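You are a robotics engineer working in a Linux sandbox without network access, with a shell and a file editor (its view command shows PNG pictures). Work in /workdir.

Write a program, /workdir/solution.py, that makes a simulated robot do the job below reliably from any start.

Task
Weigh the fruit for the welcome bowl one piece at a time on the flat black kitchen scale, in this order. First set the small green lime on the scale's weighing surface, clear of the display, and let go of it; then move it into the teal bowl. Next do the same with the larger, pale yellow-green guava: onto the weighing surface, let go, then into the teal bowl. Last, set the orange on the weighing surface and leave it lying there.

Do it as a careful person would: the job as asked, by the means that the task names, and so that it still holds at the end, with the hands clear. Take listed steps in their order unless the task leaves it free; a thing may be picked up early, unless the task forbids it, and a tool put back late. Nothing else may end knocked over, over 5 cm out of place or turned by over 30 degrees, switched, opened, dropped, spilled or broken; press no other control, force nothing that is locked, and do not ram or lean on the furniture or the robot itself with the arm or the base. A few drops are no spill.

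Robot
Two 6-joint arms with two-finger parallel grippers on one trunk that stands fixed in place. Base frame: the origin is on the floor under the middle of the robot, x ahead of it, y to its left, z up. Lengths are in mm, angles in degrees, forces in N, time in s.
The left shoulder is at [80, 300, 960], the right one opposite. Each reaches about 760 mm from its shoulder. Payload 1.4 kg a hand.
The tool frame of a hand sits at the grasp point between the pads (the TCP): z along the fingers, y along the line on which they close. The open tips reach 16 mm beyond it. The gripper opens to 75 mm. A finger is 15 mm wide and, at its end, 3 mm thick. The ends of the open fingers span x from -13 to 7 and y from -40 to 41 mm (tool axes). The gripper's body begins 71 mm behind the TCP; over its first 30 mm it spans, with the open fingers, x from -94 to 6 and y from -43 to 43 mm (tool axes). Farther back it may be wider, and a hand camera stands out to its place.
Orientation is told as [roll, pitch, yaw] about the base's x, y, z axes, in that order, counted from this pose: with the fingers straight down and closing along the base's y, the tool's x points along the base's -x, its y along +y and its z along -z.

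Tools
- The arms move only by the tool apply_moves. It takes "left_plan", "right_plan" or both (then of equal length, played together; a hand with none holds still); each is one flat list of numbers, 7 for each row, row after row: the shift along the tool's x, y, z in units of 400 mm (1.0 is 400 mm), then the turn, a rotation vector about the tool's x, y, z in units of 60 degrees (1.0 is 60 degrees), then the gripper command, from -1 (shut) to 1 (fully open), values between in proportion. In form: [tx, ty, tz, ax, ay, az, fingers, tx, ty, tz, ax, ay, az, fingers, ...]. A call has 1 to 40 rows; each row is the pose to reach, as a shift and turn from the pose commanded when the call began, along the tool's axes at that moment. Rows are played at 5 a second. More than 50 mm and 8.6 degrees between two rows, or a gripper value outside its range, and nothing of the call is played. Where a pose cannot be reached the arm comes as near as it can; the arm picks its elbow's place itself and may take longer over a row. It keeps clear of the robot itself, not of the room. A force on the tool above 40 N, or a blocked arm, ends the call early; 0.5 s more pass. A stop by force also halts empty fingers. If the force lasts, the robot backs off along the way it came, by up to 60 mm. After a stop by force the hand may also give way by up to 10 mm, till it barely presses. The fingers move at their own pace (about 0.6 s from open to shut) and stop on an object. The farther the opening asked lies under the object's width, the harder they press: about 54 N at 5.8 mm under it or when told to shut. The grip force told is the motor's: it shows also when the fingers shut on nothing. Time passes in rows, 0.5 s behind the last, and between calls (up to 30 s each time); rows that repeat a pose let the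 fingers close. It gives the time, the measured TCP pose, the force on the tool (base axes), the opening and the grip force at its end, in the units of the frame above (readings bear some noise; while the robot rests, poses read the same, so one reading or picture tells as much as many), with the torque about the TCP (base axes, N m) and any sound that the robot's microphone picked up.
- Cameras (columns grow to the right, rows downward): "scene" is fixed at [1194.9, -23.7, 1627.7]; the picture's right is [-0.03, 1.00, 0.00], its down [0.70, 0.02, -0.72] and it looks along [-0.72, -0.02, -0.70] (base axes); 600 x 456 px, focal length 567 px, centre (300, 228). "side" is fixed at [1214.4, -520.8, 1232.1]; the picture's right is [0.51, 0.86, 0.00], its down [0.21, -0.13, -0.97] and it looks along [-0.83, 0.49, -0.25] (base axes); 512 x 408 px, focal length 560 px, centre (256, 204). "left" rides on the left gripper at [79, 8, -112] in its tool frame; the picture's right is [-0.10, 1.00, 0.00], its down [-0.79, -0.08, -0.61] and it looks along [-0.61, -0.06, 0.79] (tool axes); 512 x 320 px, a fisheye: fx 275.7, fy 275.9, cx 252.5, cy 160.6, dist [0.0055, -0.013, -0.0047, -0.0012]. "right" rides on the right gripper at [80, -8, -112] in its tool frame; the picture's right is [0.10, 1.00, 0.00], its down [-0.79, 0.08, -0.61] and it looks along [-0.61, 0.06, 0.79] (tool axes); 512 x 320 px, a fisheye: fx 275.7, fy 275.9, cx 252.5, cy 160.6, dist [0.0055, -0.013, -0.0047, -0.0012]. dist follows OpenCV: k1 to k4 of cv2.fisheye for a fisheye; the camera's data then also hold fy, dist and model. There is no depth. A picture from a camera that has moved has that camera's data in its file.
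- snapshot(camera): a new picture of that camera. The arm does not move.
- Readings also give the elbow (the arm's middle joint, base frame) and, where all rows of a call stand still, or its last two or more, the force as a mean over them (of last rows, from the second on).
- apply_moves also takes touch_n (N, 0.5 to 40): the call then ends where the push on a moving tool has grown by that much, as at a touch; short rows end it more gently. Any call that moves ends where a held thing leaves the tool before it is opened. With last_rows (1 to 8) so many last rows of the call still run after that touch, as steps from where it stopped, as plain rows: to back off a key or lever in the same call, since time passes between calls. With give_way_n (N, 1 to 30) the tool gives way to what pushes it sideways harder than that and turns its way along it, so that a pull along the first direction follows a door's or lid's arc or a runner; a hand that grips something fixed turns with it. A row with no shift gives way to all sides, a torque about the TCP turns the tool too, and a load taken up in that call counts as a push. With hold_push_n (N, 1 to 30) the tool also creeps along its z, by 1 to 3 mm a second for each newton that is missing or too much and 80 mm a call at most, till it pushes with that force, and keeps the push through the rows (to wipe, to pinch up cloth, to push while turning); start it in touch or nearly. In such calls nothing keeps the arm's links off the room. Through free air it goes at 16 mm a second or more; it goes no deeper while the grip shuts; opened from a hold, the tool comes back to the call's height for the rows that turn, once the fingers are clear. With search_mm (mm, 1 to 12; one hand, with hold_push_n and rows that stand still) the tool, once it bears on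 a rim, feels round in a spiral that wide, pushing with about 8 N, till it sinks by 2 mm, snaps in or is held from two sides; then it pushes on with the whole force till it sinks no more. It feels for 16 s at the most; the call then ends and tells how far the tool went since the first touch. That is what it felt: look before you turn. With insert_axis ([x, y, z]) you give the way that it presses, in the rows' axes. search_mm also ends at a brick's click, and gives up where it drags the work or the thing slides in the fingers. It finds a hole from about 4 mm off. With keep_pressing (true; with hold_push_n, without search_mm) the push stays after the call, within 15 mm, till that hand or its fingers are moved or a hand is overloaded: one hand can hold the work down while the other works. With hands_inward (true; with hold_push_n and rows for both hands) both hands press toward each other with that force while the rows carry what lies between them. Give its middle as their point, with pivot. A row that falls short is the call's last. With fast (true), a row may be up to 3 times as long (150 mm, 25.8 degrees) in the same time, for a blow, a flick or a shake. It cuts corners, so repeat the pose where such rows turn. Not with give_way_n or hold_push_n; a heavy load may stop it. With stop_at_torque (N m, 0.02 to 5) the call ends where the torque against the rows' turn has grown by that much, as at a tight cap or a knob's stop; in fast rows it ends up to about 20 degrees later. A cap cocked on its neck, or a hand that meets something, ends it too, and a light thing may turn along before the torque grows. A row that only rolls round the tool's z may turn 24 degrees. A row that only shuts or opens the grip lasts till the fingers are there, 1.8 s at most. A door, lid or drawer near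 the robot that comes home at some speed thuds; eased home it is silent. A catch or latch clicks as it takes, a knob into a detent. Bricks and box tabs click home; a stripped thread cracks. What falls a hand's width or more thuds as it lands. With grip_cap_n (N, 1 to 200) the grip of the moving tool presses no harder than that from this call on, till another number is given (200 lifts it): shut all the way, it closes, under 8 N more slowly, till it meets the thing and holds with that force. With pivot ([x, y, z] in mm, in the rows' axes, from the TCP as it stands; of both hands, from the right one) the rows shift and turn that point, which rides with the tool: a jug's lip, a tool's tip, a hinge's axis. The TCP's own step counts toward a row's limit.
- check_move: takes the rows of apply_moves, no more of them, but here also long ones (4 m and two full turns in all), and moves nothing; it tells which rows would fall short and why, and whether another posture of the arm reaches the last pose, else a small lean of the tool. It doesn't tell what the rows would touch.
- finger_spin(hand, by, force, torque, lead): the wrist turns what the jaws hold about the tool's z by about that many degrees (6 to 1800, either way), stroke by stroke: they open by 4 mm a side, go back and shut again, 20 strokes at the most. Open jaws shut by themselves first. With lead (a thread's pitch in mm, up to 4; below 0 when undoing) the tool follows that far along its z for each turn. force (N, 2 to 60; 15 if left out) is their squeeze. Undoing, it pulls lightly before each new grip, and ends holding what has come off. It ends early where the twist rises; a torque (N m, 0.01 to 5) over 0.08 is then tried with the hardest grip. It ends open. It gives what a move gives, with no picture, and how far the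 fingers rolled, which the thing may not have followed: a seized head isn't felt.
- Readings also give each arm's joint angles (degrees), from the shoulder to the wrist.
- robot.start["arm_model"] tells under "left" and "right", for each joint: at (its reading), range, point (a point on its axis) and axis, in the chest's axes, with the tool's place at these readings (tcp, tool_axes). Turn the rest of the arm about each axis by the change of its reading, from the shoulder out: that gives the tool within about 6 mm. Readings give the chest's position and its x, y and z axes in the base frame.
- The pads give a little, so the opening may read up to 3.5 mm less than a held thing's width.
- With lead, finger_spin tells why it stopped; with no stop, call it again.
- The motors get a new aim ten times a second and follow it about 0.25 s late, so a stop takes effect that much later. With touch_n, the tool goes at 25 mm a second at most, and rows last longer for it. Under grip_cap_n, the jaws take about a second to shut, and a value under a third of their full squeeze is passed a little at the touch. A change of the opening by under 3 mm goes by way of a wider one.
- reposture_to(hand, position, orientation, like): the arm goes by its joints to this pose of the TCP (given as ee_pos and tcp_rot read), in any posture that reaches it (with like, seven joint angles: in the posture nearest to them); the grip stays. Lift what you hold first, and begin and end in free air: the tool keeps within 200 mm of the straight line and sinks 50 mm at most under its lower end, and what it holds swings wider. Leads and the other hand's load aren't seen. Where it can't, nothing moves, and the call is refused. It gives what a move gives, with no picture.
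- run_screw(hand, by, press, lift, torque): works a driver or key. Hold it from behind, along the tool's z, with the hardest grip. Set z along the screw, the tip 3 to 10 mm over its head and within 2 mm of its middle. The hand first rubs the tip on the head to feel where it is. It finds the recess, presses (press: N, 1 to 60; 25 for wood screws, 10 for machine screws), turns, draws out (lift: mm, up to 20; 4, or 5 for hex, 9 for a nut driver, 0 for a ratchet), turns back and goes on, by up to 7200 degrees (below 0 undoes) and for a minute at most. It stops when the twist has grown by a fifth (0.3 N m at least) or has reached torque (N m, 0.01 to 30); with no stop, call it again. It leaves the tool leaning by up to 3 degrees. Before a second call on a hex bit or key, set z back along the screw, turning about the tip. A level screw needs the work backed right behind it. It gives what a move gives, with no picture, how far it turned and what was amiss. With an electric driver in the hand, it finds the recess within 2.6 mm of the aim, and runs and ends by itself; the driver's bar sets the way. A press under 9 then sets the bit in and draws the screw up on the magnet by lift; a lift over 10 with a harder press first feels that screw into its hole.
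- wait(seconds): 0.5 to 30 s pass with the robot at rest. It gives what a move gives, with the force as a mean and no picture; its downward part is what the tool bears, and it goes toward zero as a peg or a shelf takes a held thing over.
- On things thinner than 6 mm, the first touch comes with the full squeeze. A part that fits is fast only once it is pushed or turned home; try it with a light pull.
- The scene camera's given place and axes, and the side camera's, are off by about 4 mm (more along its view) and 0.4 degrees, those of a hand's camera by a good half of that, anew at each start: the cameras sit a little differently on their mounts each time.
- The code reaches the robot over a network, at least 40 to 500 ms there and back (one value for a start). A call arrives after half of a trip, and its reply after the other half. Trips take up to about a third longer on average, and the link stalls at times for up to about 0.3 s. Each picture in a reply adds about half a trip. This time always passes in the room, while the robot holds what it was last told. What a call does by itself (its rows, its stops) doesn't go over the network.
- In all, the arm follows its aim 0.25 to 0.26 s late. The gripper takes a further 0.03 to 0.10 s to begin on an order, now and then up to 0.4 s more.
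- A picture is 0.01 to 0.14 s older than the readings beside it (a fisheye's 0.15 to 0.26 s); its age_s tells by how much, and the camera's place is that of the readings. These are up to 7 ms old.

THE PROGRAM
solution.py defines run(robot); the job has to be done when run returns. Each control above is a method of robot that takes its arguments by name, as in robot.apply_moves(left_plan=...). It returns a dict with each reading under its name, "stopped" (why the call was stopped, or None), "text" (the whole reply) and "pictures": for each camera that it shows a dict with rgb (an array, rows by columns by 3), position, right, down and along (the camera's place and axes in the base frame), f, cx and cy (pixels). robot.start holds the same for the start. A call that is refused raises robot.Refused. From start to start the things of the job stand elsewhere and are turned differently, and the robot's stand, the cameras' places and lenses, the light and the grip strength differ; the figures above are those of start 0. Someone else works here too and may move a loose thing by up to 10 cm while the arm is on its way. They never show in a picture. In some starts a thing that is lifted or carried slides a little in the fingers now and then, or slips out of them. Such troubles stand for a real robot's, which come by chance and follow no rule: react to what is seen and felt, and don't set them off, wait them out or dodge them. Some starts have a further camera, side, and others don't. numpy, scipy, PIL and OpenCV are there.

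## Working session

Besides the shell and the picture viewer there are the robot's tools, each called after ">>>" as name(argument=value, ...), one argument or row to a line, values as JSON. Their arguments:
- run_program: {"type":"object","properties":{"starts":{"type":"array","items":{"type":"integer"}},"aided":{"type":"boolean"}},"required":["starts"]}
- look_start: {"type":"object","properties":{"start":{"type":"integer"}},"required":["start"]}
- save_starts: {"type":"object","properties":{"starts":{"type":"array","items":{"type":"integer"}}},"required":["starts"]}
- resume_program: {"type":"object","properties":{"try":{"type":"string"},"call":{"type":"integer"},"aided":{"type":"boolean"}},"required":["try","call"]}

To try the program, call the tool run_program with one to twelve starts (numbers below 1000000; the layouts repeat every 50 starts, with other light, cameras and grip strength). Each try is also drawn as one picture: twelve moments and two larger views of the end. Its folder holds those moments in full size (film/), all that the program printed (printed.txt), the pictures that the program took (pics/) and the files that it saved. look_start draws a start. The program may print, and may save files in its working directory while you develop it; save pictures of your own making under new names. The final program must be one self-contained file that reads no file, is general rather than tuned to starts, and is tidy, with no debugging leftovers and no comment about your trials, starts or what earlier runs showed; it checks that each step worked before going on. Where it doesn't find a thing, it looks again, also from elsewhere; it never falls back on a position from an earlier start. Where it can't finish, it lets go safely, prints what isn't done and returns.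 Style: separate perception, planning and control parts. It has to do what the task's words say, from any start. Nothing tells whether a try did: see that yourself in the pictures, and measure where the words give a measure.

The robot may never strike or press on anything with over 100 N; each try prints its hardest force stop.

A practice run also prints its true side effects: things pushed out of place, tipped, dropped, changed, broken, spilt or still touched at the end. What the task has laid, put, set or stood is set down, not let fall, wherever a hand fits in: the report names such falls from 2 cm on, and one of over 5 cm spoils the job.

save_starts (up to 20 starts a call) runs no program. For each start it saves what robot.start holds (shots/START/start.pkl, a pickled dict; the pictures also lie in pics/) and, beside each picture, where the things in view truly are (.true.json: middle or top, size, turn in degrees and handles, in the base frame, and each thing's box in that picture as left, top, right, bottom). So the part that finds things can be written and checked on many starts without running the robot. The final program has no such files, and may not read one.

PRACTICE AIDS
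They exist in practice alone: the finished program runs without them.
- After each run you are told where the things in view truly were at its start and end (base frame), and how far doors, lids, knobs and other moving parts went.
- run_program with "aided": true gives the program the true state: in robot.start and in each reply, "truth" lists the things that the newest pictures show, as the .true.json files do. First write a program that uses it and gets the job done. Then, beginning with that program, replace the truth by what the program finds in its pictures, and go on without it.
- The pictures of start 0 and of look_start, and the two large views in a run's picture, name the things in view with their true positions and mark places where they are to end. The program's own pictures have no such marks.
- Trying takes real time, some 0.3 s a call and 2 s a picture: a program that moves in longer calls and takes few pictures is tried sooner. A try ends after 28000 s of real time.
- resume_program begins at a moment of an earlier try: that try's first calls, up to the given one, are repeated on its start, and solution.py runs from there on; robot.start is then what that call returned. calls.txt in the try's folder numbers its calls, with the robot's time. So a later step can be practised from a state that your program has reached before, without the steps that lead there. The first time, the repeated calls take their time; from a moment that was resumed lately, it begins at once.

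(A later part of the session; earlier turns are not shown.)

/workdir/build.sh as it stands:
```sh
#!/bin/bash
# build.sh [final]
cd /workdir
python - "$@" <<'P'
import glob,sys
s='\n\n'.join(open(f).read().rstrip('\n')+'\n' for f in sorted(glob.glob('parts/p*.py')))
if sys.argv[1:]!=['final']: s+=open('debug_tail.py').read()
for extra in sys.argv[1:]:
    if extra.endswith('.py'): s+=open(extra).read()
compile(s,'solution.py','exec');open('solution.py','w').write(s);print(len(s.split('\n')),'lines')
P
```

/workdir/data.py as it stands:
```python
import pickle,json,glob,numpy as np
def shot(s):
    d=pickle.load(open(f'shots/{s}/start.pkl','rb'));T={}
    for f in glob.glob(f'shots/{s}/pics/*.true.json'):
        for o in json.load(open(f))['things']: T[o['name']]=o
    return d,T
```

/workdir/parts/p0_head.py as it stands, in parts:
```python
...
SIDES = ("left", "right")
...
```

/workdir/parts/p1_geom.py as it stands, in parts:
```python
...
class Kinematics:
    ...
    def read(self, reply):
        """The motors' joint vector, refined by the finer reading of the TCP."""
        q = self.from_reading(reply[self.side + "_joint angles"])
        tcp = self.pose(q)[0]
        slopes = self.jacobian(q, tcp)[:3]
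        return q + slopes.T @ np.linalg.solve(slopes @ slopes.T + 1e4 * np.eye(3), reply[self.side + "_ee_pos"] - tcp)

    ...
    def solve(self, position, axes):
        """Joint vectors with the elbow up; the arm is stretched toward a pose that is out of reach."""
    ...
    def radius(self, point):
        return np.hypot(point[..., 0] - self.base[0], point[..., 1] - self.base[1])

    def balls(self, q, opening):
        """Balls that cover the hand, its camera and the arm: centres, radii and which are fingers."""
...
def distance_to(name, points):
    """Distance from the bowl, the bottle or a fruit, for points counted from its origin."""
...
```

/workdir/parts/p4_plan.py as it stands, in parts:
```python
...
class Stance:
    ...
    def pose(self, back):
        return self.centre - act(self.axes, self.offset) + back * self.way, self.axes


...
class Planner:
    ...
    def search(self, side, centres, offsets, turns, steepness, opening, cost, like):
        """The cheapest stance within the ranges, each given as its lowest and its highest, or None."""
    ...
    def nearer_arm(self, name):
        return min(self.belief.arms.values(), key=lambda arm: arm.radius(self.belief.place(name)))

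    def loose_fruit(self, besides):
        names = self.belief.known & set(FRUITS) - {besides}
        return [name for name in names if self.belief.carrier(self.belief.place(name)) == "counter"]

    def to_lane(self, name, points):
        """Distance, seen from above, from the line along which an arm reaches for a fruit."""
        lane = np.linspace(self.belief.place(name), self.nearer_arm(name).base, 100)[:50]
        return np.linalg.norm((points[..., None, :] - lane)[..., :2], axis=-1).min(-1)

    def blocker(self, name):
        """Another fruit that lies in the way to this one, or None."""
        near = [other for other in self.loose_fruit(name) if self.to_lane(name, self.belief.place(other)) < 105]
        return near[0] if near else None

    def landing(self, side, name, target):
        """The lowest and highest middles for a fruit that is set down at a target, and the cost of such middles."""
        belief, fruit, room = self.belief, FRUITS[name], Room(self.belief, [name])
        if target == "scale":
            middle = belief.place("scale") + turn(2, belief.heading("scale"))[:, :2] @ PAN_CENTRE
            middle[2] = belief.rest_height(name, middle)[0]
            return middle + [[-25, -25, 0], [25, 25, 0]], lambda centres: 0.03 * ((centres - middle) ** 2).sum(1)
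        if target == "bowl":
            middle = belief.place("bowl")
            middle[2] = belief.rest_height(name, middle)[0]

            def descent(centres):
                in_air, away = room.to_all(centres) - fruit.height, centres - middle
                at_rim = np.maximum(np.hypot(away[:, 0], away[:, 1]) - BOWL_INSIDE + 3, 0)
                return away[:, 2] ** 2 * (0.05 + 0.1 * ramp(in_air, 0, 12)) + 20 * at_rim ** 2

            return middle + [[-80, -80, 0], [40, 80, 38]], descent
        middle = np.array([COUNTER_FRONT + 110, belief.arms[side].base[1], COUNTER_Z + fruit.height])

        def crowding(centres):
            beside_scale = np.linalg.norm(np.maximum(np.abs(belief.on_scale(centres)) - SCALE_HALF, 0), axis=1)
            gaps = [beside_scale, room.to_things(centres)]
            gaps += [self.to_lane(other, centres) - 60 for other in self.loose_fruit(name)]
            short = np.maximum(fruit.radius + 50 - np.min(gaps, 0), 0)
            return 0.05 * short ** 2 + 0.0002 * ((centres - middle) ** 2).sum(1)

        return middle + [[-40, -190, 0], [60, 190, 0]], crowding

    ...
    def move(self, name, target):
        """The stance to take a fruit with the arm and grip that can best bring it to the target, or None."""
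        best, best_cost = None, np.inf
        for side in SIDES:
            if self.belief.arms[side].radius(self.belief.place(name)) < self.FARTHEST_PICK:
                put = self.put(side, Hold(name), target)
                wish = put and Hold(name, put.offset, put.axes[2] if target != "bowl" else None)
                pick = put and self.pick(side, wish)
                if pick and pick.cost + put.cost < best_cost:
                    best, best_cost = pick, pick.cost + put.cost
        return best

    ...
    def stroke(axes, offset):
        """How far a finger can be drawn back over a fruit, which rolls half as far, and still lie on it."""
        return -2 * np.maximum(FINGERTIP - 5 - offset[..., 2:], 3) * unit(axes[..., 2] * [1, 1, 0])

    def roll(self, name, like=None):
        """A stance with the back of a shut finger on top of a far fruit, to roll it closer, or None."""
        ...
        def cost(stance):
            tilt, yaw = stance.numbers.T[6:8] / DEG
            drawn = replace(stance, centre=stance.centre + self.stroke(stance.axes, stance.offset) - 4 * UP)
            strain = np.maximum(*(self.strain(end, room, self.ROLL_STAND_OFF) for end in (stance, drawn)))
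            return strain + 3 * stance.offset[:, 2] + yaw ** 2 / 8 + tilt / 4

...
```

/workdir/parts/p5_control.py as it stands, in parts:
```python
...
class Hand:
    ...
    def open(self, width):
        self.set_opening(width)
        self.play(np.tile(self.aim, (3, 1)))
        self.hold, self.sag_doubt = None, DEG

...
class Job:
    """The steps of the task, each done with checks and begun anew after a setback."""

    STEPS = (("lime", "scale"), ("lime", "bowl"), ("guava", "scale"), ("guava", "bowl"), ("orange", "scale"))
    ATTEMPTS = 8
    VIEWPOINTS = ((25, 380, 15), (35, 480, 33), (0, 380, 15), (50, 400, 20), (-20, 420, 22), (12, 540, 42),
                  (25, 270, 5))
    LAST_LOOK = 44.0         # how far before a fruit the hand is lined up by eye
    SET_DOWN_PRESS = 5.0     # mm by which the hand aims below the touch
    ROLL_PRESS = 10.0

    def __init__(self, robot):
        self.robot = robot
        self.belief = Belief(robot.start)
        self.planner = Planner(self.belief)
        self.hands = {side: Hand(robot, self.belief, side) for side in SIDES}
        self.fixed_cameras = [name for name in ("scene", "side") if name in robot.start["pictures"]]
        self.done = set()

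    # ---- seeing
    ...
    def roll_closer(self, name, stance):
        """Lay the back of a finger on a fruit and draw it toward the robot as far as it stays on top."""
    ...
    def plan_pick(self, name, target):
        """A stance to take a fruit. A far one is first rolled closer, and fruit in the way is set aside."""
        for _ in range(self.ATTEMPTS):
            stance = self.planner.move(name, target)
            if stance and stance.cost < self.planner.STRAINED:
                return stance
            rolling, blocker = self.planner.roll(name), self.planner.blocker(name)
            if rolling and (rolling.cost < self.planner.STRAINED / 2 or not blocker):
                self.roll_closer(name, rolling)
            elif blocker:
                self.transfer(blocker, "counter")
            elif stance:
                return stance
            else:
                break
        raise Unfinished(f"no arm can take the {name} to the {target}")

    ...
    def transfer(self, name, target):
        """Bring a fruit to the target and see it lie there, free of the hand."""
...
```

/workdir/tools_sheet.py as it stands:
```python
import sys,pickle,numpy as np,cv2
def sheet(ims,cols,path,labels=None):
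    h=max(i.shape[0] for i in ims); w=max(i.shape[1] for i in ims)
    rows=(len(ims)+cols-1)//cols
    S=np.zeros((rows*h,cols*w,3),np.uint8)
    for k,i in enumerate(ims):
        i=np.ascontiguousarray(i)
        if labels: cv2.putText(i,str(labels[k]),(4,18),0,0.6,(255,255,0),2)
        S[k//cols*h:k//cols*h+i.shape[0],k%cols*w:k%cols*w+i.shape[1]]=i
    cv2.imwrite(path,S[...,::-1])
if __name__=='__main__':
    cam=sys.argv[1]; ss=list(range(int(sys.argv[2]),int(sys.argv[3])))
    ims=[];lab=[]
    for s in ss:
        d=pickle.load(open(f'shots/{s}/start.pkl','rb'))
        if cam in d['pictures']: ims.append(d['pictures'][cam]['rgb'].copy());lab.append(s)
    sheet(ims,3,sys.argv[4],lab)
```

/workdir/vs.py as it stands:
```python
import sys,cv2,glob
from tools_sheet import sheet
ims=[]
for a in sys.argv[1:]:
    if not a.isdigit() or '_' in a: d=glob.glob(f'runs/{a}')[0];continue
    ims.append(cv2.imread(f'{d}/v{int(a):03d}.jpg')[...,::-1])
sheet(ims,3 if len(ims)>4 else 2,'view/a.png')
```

```bash
cd /workdir && python vs.py 011_start7 103 108 115 120 122 128 && for r in 9 22 27 4; do echo == $r; grep -A14 "== roll" runs/011_start$r/log.txt | grep -E "STANCE|PRESS|rests" | sed 's/  */ /g' | cut -c1-120; done
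```

```text
== 9
 112.3 STANCE right at [ 805.8 -190.9 904.1] tilt80 yaw1 roll90 bend21 off[ -3. -33.1 -6.6] way[0. 0. 1.] c15
 117.5 #58 moved 20 miss [ -1. 0.2 -15.7] lag [-0. -1.8 -0.6 -0.1 0.2 0.2] w0.2 PRESS
 119.5 #59 moved 39 miss [ -1.8 -0.7 -15.8] lag [-0.1 0.2 -0.6 -1.6 -0.1 0.2] w0.2 PRESS
 131.2 STANCE right at [ 788.7 -195.2 903.8] tilt78 yaw-3 roll89 bend30 off[ -3. -33.1 -10. ] way[0. 0. 1.] c-10
 136.3 #69 moved 25 miss [ -1.2 -0.2 -15.4] lag [ 0.2 -1.9 0.1 -1.8 -0. -0.1] w0.2 PRESS
 138.4 #70 moved 46 miss [ -2.4 1.6 -12.2] lag [ 0.1 0.7 -0.8 -0.7 -0.3 0. ] w0.2 PRESS
 144.6 rests on counter [ 767. -197.8 903.7]
== 22
 123.3 STANCE right at [ 810.9 -235.7 903.8] tilt82 yaw-4 roll-90 bend22 off[ -3. 33.1 -10. ] way[0. 0. 1.] c18
 131.2 #61 moved 26 miss [ -1.1 -1.2 -13.5] lag [ 0. -1.4 -0.7 -0.4 -0.1 0.4] w0.1 PRESS
 133.5 #62 moved 46 miss [ -1.9 -1.8 -13.4] lag [ 0.4 0.3 -0.8 -1.1 0.4 -0.1] w0.1 PRESS
 145.5 STANCE right at [ 806.9 -250.2 903.8] tilt80 yaw2 roll-90 bend21 off[ -3. 33.1 -10. ] way[0. 0. 1.] c3
 151.3 #72 moved 21 miss [ -2.3 -0.1 -12.6] lag [-0.2 -1.1 -0.7 -0.3 -0.2 0.2] w0.1 PRESS
 153.6 #73 moved 48 miss [ -3.5 -2.5 -11.9] lag [ 0. 1.3 -0.7 0.2 -0. 0.1] w0.1 PRESS
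 160.4 rests on counter [ 797.9 -247.8 903.7]
 166.4 STANCE right at [ 798.5 -247.9 903.7] tilt78 yaw-1 roll-90 bend28 off[ -3. 33.1 -10. ] way[0. 0. 1.] c-5
 172.4 #83 moved 24 miss [ -2. -0.1 -12.5] lag [ 0.2 -1.4 -0.4 -0.5 0.1 -0.3] w0.1 PRESS
 174.7 #84 moved 47 miss [ -5.3 0.3 -14.5] lag [ 0.2 1.3 -1.6 -0.2 0.3 -0.3] w0.1 PRESS
 181.4 rests on counter [ 773.5 -246.6 903.7]
 188.2 STANCE right at [ 772.4 -246.5 903.7] tilt68 yaw-1 roll-90 bend32 off[ -3. 33.1 -10. ] way[0. 0. 1.] c-10
 194.4 #94 moved 25 miss [-1.7 -0.2 -9.5] lag [-0.2 -1. -0.5 0.1 -0.4 -0.2] w0.1 PRESS
 196.7 #95 moved 46 miss [ -3.2 -2.2 -15.2] lag [ 0.1 0.6 -0.5 -0.8 0.1 0. ] w0.1 PRESS
 203.4 rests on counter [ 751.6 -248.5 903.7]
== 27
 167.5 STANCE right at [ 815. -317.1 904.2] tilt79 yaw4 roll91 bend19 off[ -3. -33.1 -5.5] way[0. 0. 1.] c36
 178.4 #84 moved 23 miss [ -0.7 -0.6 -13.6] lag [ 0.2 -1.5 -0.1 -1.4 0.4 0.1] w0.0 PRESS
 180.4 #85 moved 36 miss [ -1.5 -1.6 -16.2] lag [-0. 0.9 -1.1 -0.9 -0.1 -0. ] w0.0 PRESS
 193.4 STANCE right at [ 801.1 -313.9 903.8] tilt74 yaw6 roll92 bend22 off[ -3. -33.1 -10. ] way[0. 0. 1.] c9
 199.5 #95 moved 22 miss [ -1.7 -1.6 -16.1] lag [-0.1 -1.6 -0.7 -0.9 -0. 0.1] w0.0 PRESS
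 201.8 #96 moved 46 miss [ -1.2 -0.7 -15. ] lag [-0.2 0.5 -0.6 -0.7 -0.3 0.1] w0.0 PRESS
 208.2 rests on counter [ 778.2 -309.7 903.7]
 214.7 STANCE right at [ 776.5 -310.3 903.7] tilt66 yaw-3 roll89 bend24 off[ -3. -33.1 -10. ] way[0. 0. 1.] c-4
 222.2 #106 moved 21 miss [ -3. 0.5 -12.6] lag [ 0.1 -1. -1.8 -0.2 0.1 0.3] w0.0 PRESS
 224.4 #107 moved 48 miss [ -5. -1. -18.9] lag [ 0.2 0.5 -1.3 -1.6 -0. 0.4] w0.0 PRESS
 230.8 rests on counter [ 758.7 -308.2 903.7]
== 4
 133.7 STANCE right at [ 772.2 -208.2 904.3] tilt70 yaw3 roll-89 bend32 off[ -3. 33.1 -10. ] way[0. 0. 1.] c-12
 142.5 #63 moved 23 miss [ -3.6 1.4 -18.2] lag [ 0.2 -1.7 -1.3 -0.7 0. -0.2] w0.1 PRESS
 144.8 #64 moved 49 miss [ -5.5 2.3 -20.3] lag [-0.2 0.1 -1. -2.6 0. -0.5] w0.1 PRESS
```

View /workdir/view/a.png

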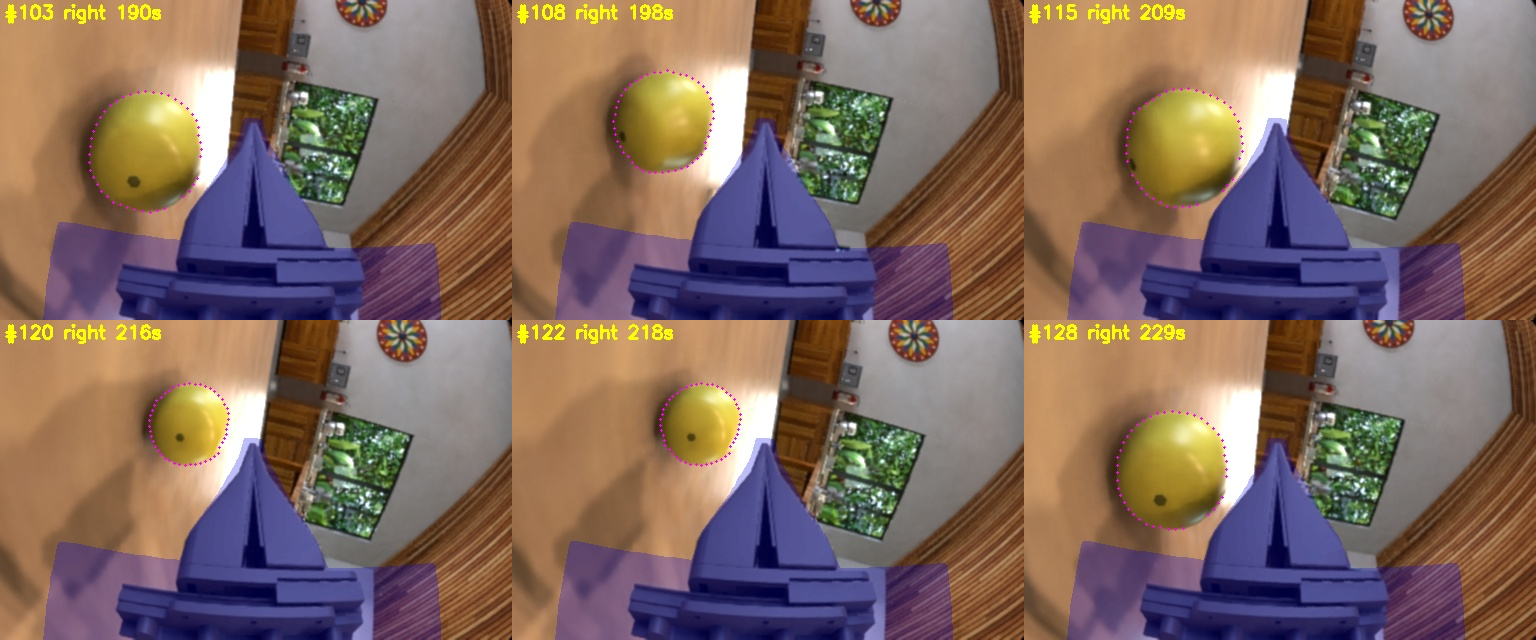

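```bash
cd /workdir && cat > summ.py <<'P'
import sys,glob,re
for d in sorted(sum((glob.glob(f'runs/{a}*') for a in sys.argv[1:]),[])):
    L=[re.sub(' +',' ',l.rstrip()) for l in open(d+'/log.txt')];print('==',d)
    out='';st=''
    for i,l in enumerate(L):
        if 'TRANSFER' in l:
            if out: print(out)
            out=l.split('TRANSFER ')[1]+':'
        if 'STANCE' in l: st=re.search(r'STANCE (.).*tilt(\d+) yaw(\S+) roll(\S+) .* (c\S+)',l).expand(r'\1 t\2 r\4 \5')
        if ' shut ' in l:
            m=[x for x in L[:i] if 'reached' in x][-1];out+=' [%s miss%s w%s]'%(st,re.search(r'miss (\[.*?\])',m).group(1),l.split('shut ')[1])
        if ' open ' in l:
            m=[x for x in L[:i] if 'moved' in x][-1];out+=' -> [%s miss%s %s]'%(st,re.search(r'miss (\[.*?\])',m).group(1),m.split('] ')[-1])
        if 'SETBACK' in l or 'text:' in l: out+=' !!'+l[:110]
    print(out)
P
python summ.py 011; grep -h "text:" runs/011*/log.txt | cut -c1-200 | head
```

```text
== runs/011_start2
lime scale: [l t24 r-0 c0 miss[-0.1 -0.6 0.6] w44.2 7.4] -> [l t24 r1 c10 miss[ 2.3 -0.3 -6.5] w44.2 PRESS]
lime bowl: [l t25 r0 c0 miss[-0.5 -0.9 -0.5] w44.2 5.4] -> [l t55 r-17 c57 miss[-0.1 0.9 -2.3] w44.2]
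guava scale: [r t56 r-18 c21 miss[-1.8 1.4 0.1] w52.9 6.8] -> [r t46 r-4 c-0 miss[ -6. -5.1 -11. ] w52.9 PRESS]
guava bowl: [l t25 r-0 c0 miss[-1. -0.6 0.4] w55.8 3.9] -> [l t50 r-3 c32 miss[-1.3 -0.6 2.1] w55.8 PRESS]
orange scale: [r t29 r-0 c0 miss[ 1.8 3.5 -0.3] w68.3 7.9] -> [r t28 r0 c-2 miss[-3. -2.1 -4.9] w68.3 PRESS]
== runs/011_start22
lime scale: [r t41 r0 c0 miss[-2.6 0.7 1.1] w44.2 6.4] -> [r t33 r0 c-1 miss[-2.8 -2. -2.9] w44.0 PRESS]
lime bowl: [r t23 r0 c0 miss[ 0.7 0.2 -0.2] w44.4 6.0] -> [r t67 r-38 c58 miss[ 0.4 -1.7 0.7] w44.4]
guava scale: [r t55 r25 c13 miss[-1.9 0.9 0.6] w56.7 8.9] -> [r t44 r7 c0 miss[-4.6 -2.5 -7. ] w56.7 PRESS]
guava bowl: [r t25 r0 c0 miss[-0.8 -0.6 -2.1] w57.9 5.6] -> [r t58 r-16 c39 miss[-1.3 0.2 -1.7] w57.9 PRESS]
orange scale: [r t25 r-0 c0 miss[-2.3 1.1 0.7] w68.3 10.4] -> [r t25 r-0 c-2 miss[-3.2 -0.4 -5.4] w68.1 PRESS]
== runs/011_start27
lime scale: [l t47 r-7 c1 miss[-1.8 0.6 -0.8] w40.9 5.8] -> [l t47 r0 c-1 miss[-3.2 4.2 -7.9] w40.9 PRESS]
lime bowl: [r t16 r-0 c0 miss[ 1.3 -1. 2.6] w42.1 5.3] -> [r t49 r-13 c17 miss[-1.3 -1.1 -2.9] w42.3]
guava scale:
orange counter: [r t37 r0 c0 miss[-3.3 -1.7 1.6] w68.7 6.7] -> [r t33 r-0 c3 miss[-1.9 1.1 -3.5] w67.6 PRESS] [r t57 r-30 c16 miss[0.3 0.8 0.1] w56.2 6.2] -> [r t46 r-7 c0 miss[-3.6 -1.2 -6. ] w56.2 PRESS]
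guava bowl: [r t25 r-0 c0 miss[-0.4 -0.6 1.3] w55.5 7.2] -> [r t45 r6 c17 miss[2.2 0.4 1.9] w55.4 PRESS]
orange scale: [r t25 r0 c0 miss[-0. 2.2 1.3] w67.7 10.7] -> [r t26 r0 c-2 miss[-0.8 -1.1 -4.4] w67.6 PRESS]
== runs/011_start3
lime scale: [l t40 r1 c1 miss[-0. -1.5 0.9] w43.2 5.6] -> [l t36 r-0 c-1 miss[-1.6 1.6 -6.3] w43.2 PRESS]
lime bowl: [r t28 r1 c0 miss[-0.8 0.4 -3. ] w43.7 6.6] -> [r t55 r-1 c96 miss[-5.2 -0.3 -6.7] w43.7 PRESS]
guava scale: [r t54 r-22 c6 miss[-1.7 1.6 0.3] w52.4 9.4] -> [r t44 r-5 c-0 miss[-3. -2.6 -8.6] w52.4 PRESS]
guava bowl: [l t27 r0 c0 miss[-2. 0.7 -0. ] w55.7 4.2] -> [l t55 r-2 c33 miss[-0.7 -1.4 -0.1] w55.7 PRESS]
orange scale: [r t30 r-0 c0 miss[-0.3 0.8 -2.8] w68.9 6.5] -> [r t34 r-0 c-1 miss[-2.9 -2.3 -6.8] w67.9 PRESS]
== runs/011_start4
lime scale: [l t41 r-2 c1 miss[-1.3 0.3 -0.6] w42.1 8.0] -> [l t36 r-0 c-1 miss[ -6. 3.9 -10.8] w41.6 PRESS]
lime bowl: [l t29 r-0 c0 miss[ 1.4 -0.7 -1.9] w41.6 7.5] -> [l t56 r4 c99 miss[-1.5 -0.1 -5.4] w41.2]
guava scale: [r t57 r-28 c14 miss[-1.6 -0.2 -2.1] w52.6 7.2] -> [r t46 r-7 c0 miss[-3.4 -2.1 -6.2] w52.6 PRESS]
guava bowl: [l t27 r-0 c0 miss[-1.5 -0.4 -0.2] w54.1 6.8] -> [l t57 r1 c53 miss[ 0. 0.8 -5.6] w54.1 PRESS]
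orange scale: [r t29 r-0 c0 miss[-1.4 -0.1 -1.9] w67.4 11.5] -> [r t32 r-0 c-1 miss[-2.8 -2.2 -6.4] w67.4 PRESS]
== runs/011_start5
lime scale: [r t36 r-0 c0 miss[1.7 0.5 0.9] w42.2 5.9] -> [r t33 r0 c-1 miss[-2.6 -1. -3.2] w42.2 PRESS]
lime bowl: [r t25 r0 c0 miss[0.1 0.4 1.6] w42.0 7.0] -> [r t55 r-4 c84 miss[ -4.7 -2.9 -11.5] w42.0 PRESS]
guava scale: [r t47 r0 c1 miss[-3.4 0.1 1.5] w54.7 4.1] -> [r t40 r0 c-1 miss[-5.2 -2.9 -5.1] w54.7 PRESS]
guava bowl: [r t25 r0 c0 miss[ 1.4 0.6 -1.1] w53.9 8.4] -> [r t59 r3 c54 miss[-3.9 2.2 -6.2] w54.0 PRESS]
orange scale: [r t25 r-0 c0 miss[1.9 0.5 0.2] w67.8 9.1] -> [r t26 r-0 c-2 miss[-2.5 -0.5 -5.1] w67.8 PRESS]
== runs/011_start7
lime scale: [l t43 r-1 c1 miss[-0.2 -1.5 -0.7] w42.9 4.5] -> [l t43 r1 c-1 miss[-3.5 2.4 -8.5] w42.5 PRESS]
lime bowl: [r t32 r-0 c0 miss[-1. -0.5 -2.8] w41.9 5.4] -> [r t57 r-4 c97 miss[ -5.8 -2. -11.1] w41.0 PRESS]
guava scale:
orange counter: [l t38 r0 c0 miss[ 1.4 -0.2 1.3] w68.7 9.2] -> [l t34 r0 c-1 miss[-2. -0.8 -3.5] w68.7 PRESS] [r t60 r-32 c22 miss[-2.1 -0.4 -0.2] w55.8 7.4] -> [r t47 r-9 c1 miss[-3.7 -2.1 -7.9] w55.8 PRESS]
guava bowl: [l t29 r-0 c0 miss[ 3.3 -0.3 -1.2] w55.7 5.2] -> [l t58 r-9 c40 miss[-3.3 0.2 -6.9] w55.8 PRESS]
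orange scale: [l t30 r0 c0 miss[-1. 0.4 2. ] w68.4 9.1] -> [l t34 r-0 c-1 miss[-4.6 1.1 -6.5] w68.4 PRESS]
== runs/011_start9
lime scale: [l t43 r1 c1 miss[-0.1 -0.3 -0.2] w41.9 6.7] -> [l t38 r0 c-1 miss[-2.8 2.3 -6.8] w41.8 PRESS]
lime bowl: [l t28 r0 c0 miss[ 2.3 -0.1 1.8] w40.9 6.4] -> [l t53 r-9 c69 miss[-6.6 1.1 -5.3] w40.9 PRESS]
guava scale: [r t60 r-30 c25 miss[ 1.3 -0.6 0.4] w53.6 9.3] -> [r t47 r-8 c1 miss[-3.8 -2.8 -6.9] w53.6 PRESS]
guava bowl: [l t28 r0 c0 miss[ 1.1 -0.7 2. ] w55.1 7.2] -> [l t58 r8 c43 miss[ 0.1 1.1 -2.7] w55.2 PRESS]
orange scale: [r t30 r0 c0 miss[-1.4 0.9 -0.8] w68.0 9.1] -> [r t35 r-0 c-1 miss[-2.9 -2. -6.7] w68.0 PRESS]
```

```bash
cd /workdir && python - <<'P'
s=open('parts/p4_plan.py').read()
a=s.index("    def blocker(self");b=s.index("    def landing(self")
s=s[:a]+'''    def blocker(self, name, stance):
        """Another fruit that cramps a stance at this one or, with no stance, lies on the way to it; or None."""
        for other in self.loose_fruit(name):
            place = self.belief.place(other)
            if stance is None:
                gap = self.to_lane(name, place) - 90
            else:
                arm = self.belief.arms[stance.side]
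                centres, radii, _ = arm.balls(arm.solve(*stance.pose(0)), stance.opening)
                gap = (distance_to(other, centres - place) - radii).min()
            if gap < 18:
                return other
        return None

'''+s[b:]
s=s.replace('''        for side in SIDES:
            if self.belief.arms[side].radius(self.belief.place(name)) < self.FARTHEST_PICK:''','''        for side in [self.nearer_arm(name).side] if target == "counter" else SIDES:
            if self.belief.arms[side].radius(self.belief.place(name)) < self.FARTHEST_PICK:''')
s=s.replace("return strain + 3 * stance.offset[:, 2] + yaw ** 2 / 8 + tilt / 4","return strain + 3 * (stance.offset[:, 2] + 10) + yaw ** 2 / 8 + (tilt - 80) ** 2 / 10")
s=s.replace("FINGERTIP - 5 - offset","FINGERTIP - 6 - offset")
open('parts/p4_plan.py','w').write(s)
s=open('parts/p5_control.py').read()
s=s.replace('''            rolling, blocker = self.planner.roll(name), self.planner.blocker(name)
            if rolling and (rolling.cost < self.planner.STRAINED / 2 or not blocker):
                self.roll_closer(name, rolling)
            elif blocker:
                self.transfer(blocker, "counter")
''','''            rolling = self.planner.roll(name)
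            blocker = self.planner.blocker(name, rolling or stance)
            if blocker and blocker not in self.set_aside:
                self.transfer(blocker, "counter")
                self.set_aside.add(blocker)
            elif rolling:
                self.roll_closer(name, rolling)
''').replace('''        for _ in range(self.ATTEMPTS):
            stance = self.planner.move(name, target)''','''        for _ in range(2 * self.ATTEMPTS):
            stance = self.planner.move(name, target)''').replace("        self.done = set()\n","        self.done, self.set_aside = set(), set()\n")
s=s.replace("    SET_DOWN_PRESS = 5.0     # mm by which the hand aims below the touch\n    ROLL_PRESS = 10.0\n","    SET_DOWN_PRESS = 6.0     # mm by which the hand aims below the touch\n    ROLL_PRESS = 8.0\n")
open('parts/p5_control.py','w').write(s)
P
(python mock.py 7 27 31 > /tmp/a.txt 2>&1 & python mock.py 22 10 9 11 > /tmp/b.txt 2>&1; wait; cat /tmp/a.txt /tmp/b.txt | grep -v ^Done | grep -v "^  "); ./build.sh
```

```text
7 24s 157 l put lime scale fall-6; r put lime bowl fall29; roll 10; roll 20; roll 21; roll 21; r put guava scale fall-6; l put guava bowl fall20; l put orange scale fall-6 
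27 22s 154 l put lime scale fall-6; r put lime bowl fall4; r put orange counter fall-6; roll 21; roll 21; r put guava scale fall-6; r put guava bowl fall2; r put orange scale fall-6 
31 25s 154 l put lime scale fall-7; l put lime bowl fall28; r put orange counter fall-7; roll 20; roll 21; r put guava scale fall-6; r put guava bowl fall25; r put orange scale fall-6 
22 21s 154 l put lime scale fall-6; r put lime bowl fall15; r put orange counter fall-7; roll 20; roll 20; r put guava scale fall-6; r put guava bowl fall14; r put orange scale fall-6 
10 21s 145 l put lime scale fall-6; l put lime bowl fall6; r put orange counter fall-7; roll 20; r put guava scale fall-6; l put guava bowl fall7; r put orange scale fall-6 
9 23s 156 l put lime scale fall-7; l put lime bowl fall18; r put orange counter fall-7; roll 20; roll 21; r put guava scale fall-6; l put guava bowl fall19; r put orange scale fall-6 
11 17s 123 l put lime scale fall-6; r put lime bowl fall19; roll 21; r put guava scale fall-6; r put guava bowl fall17; r put orange scale fall-7 
1681 lines
```

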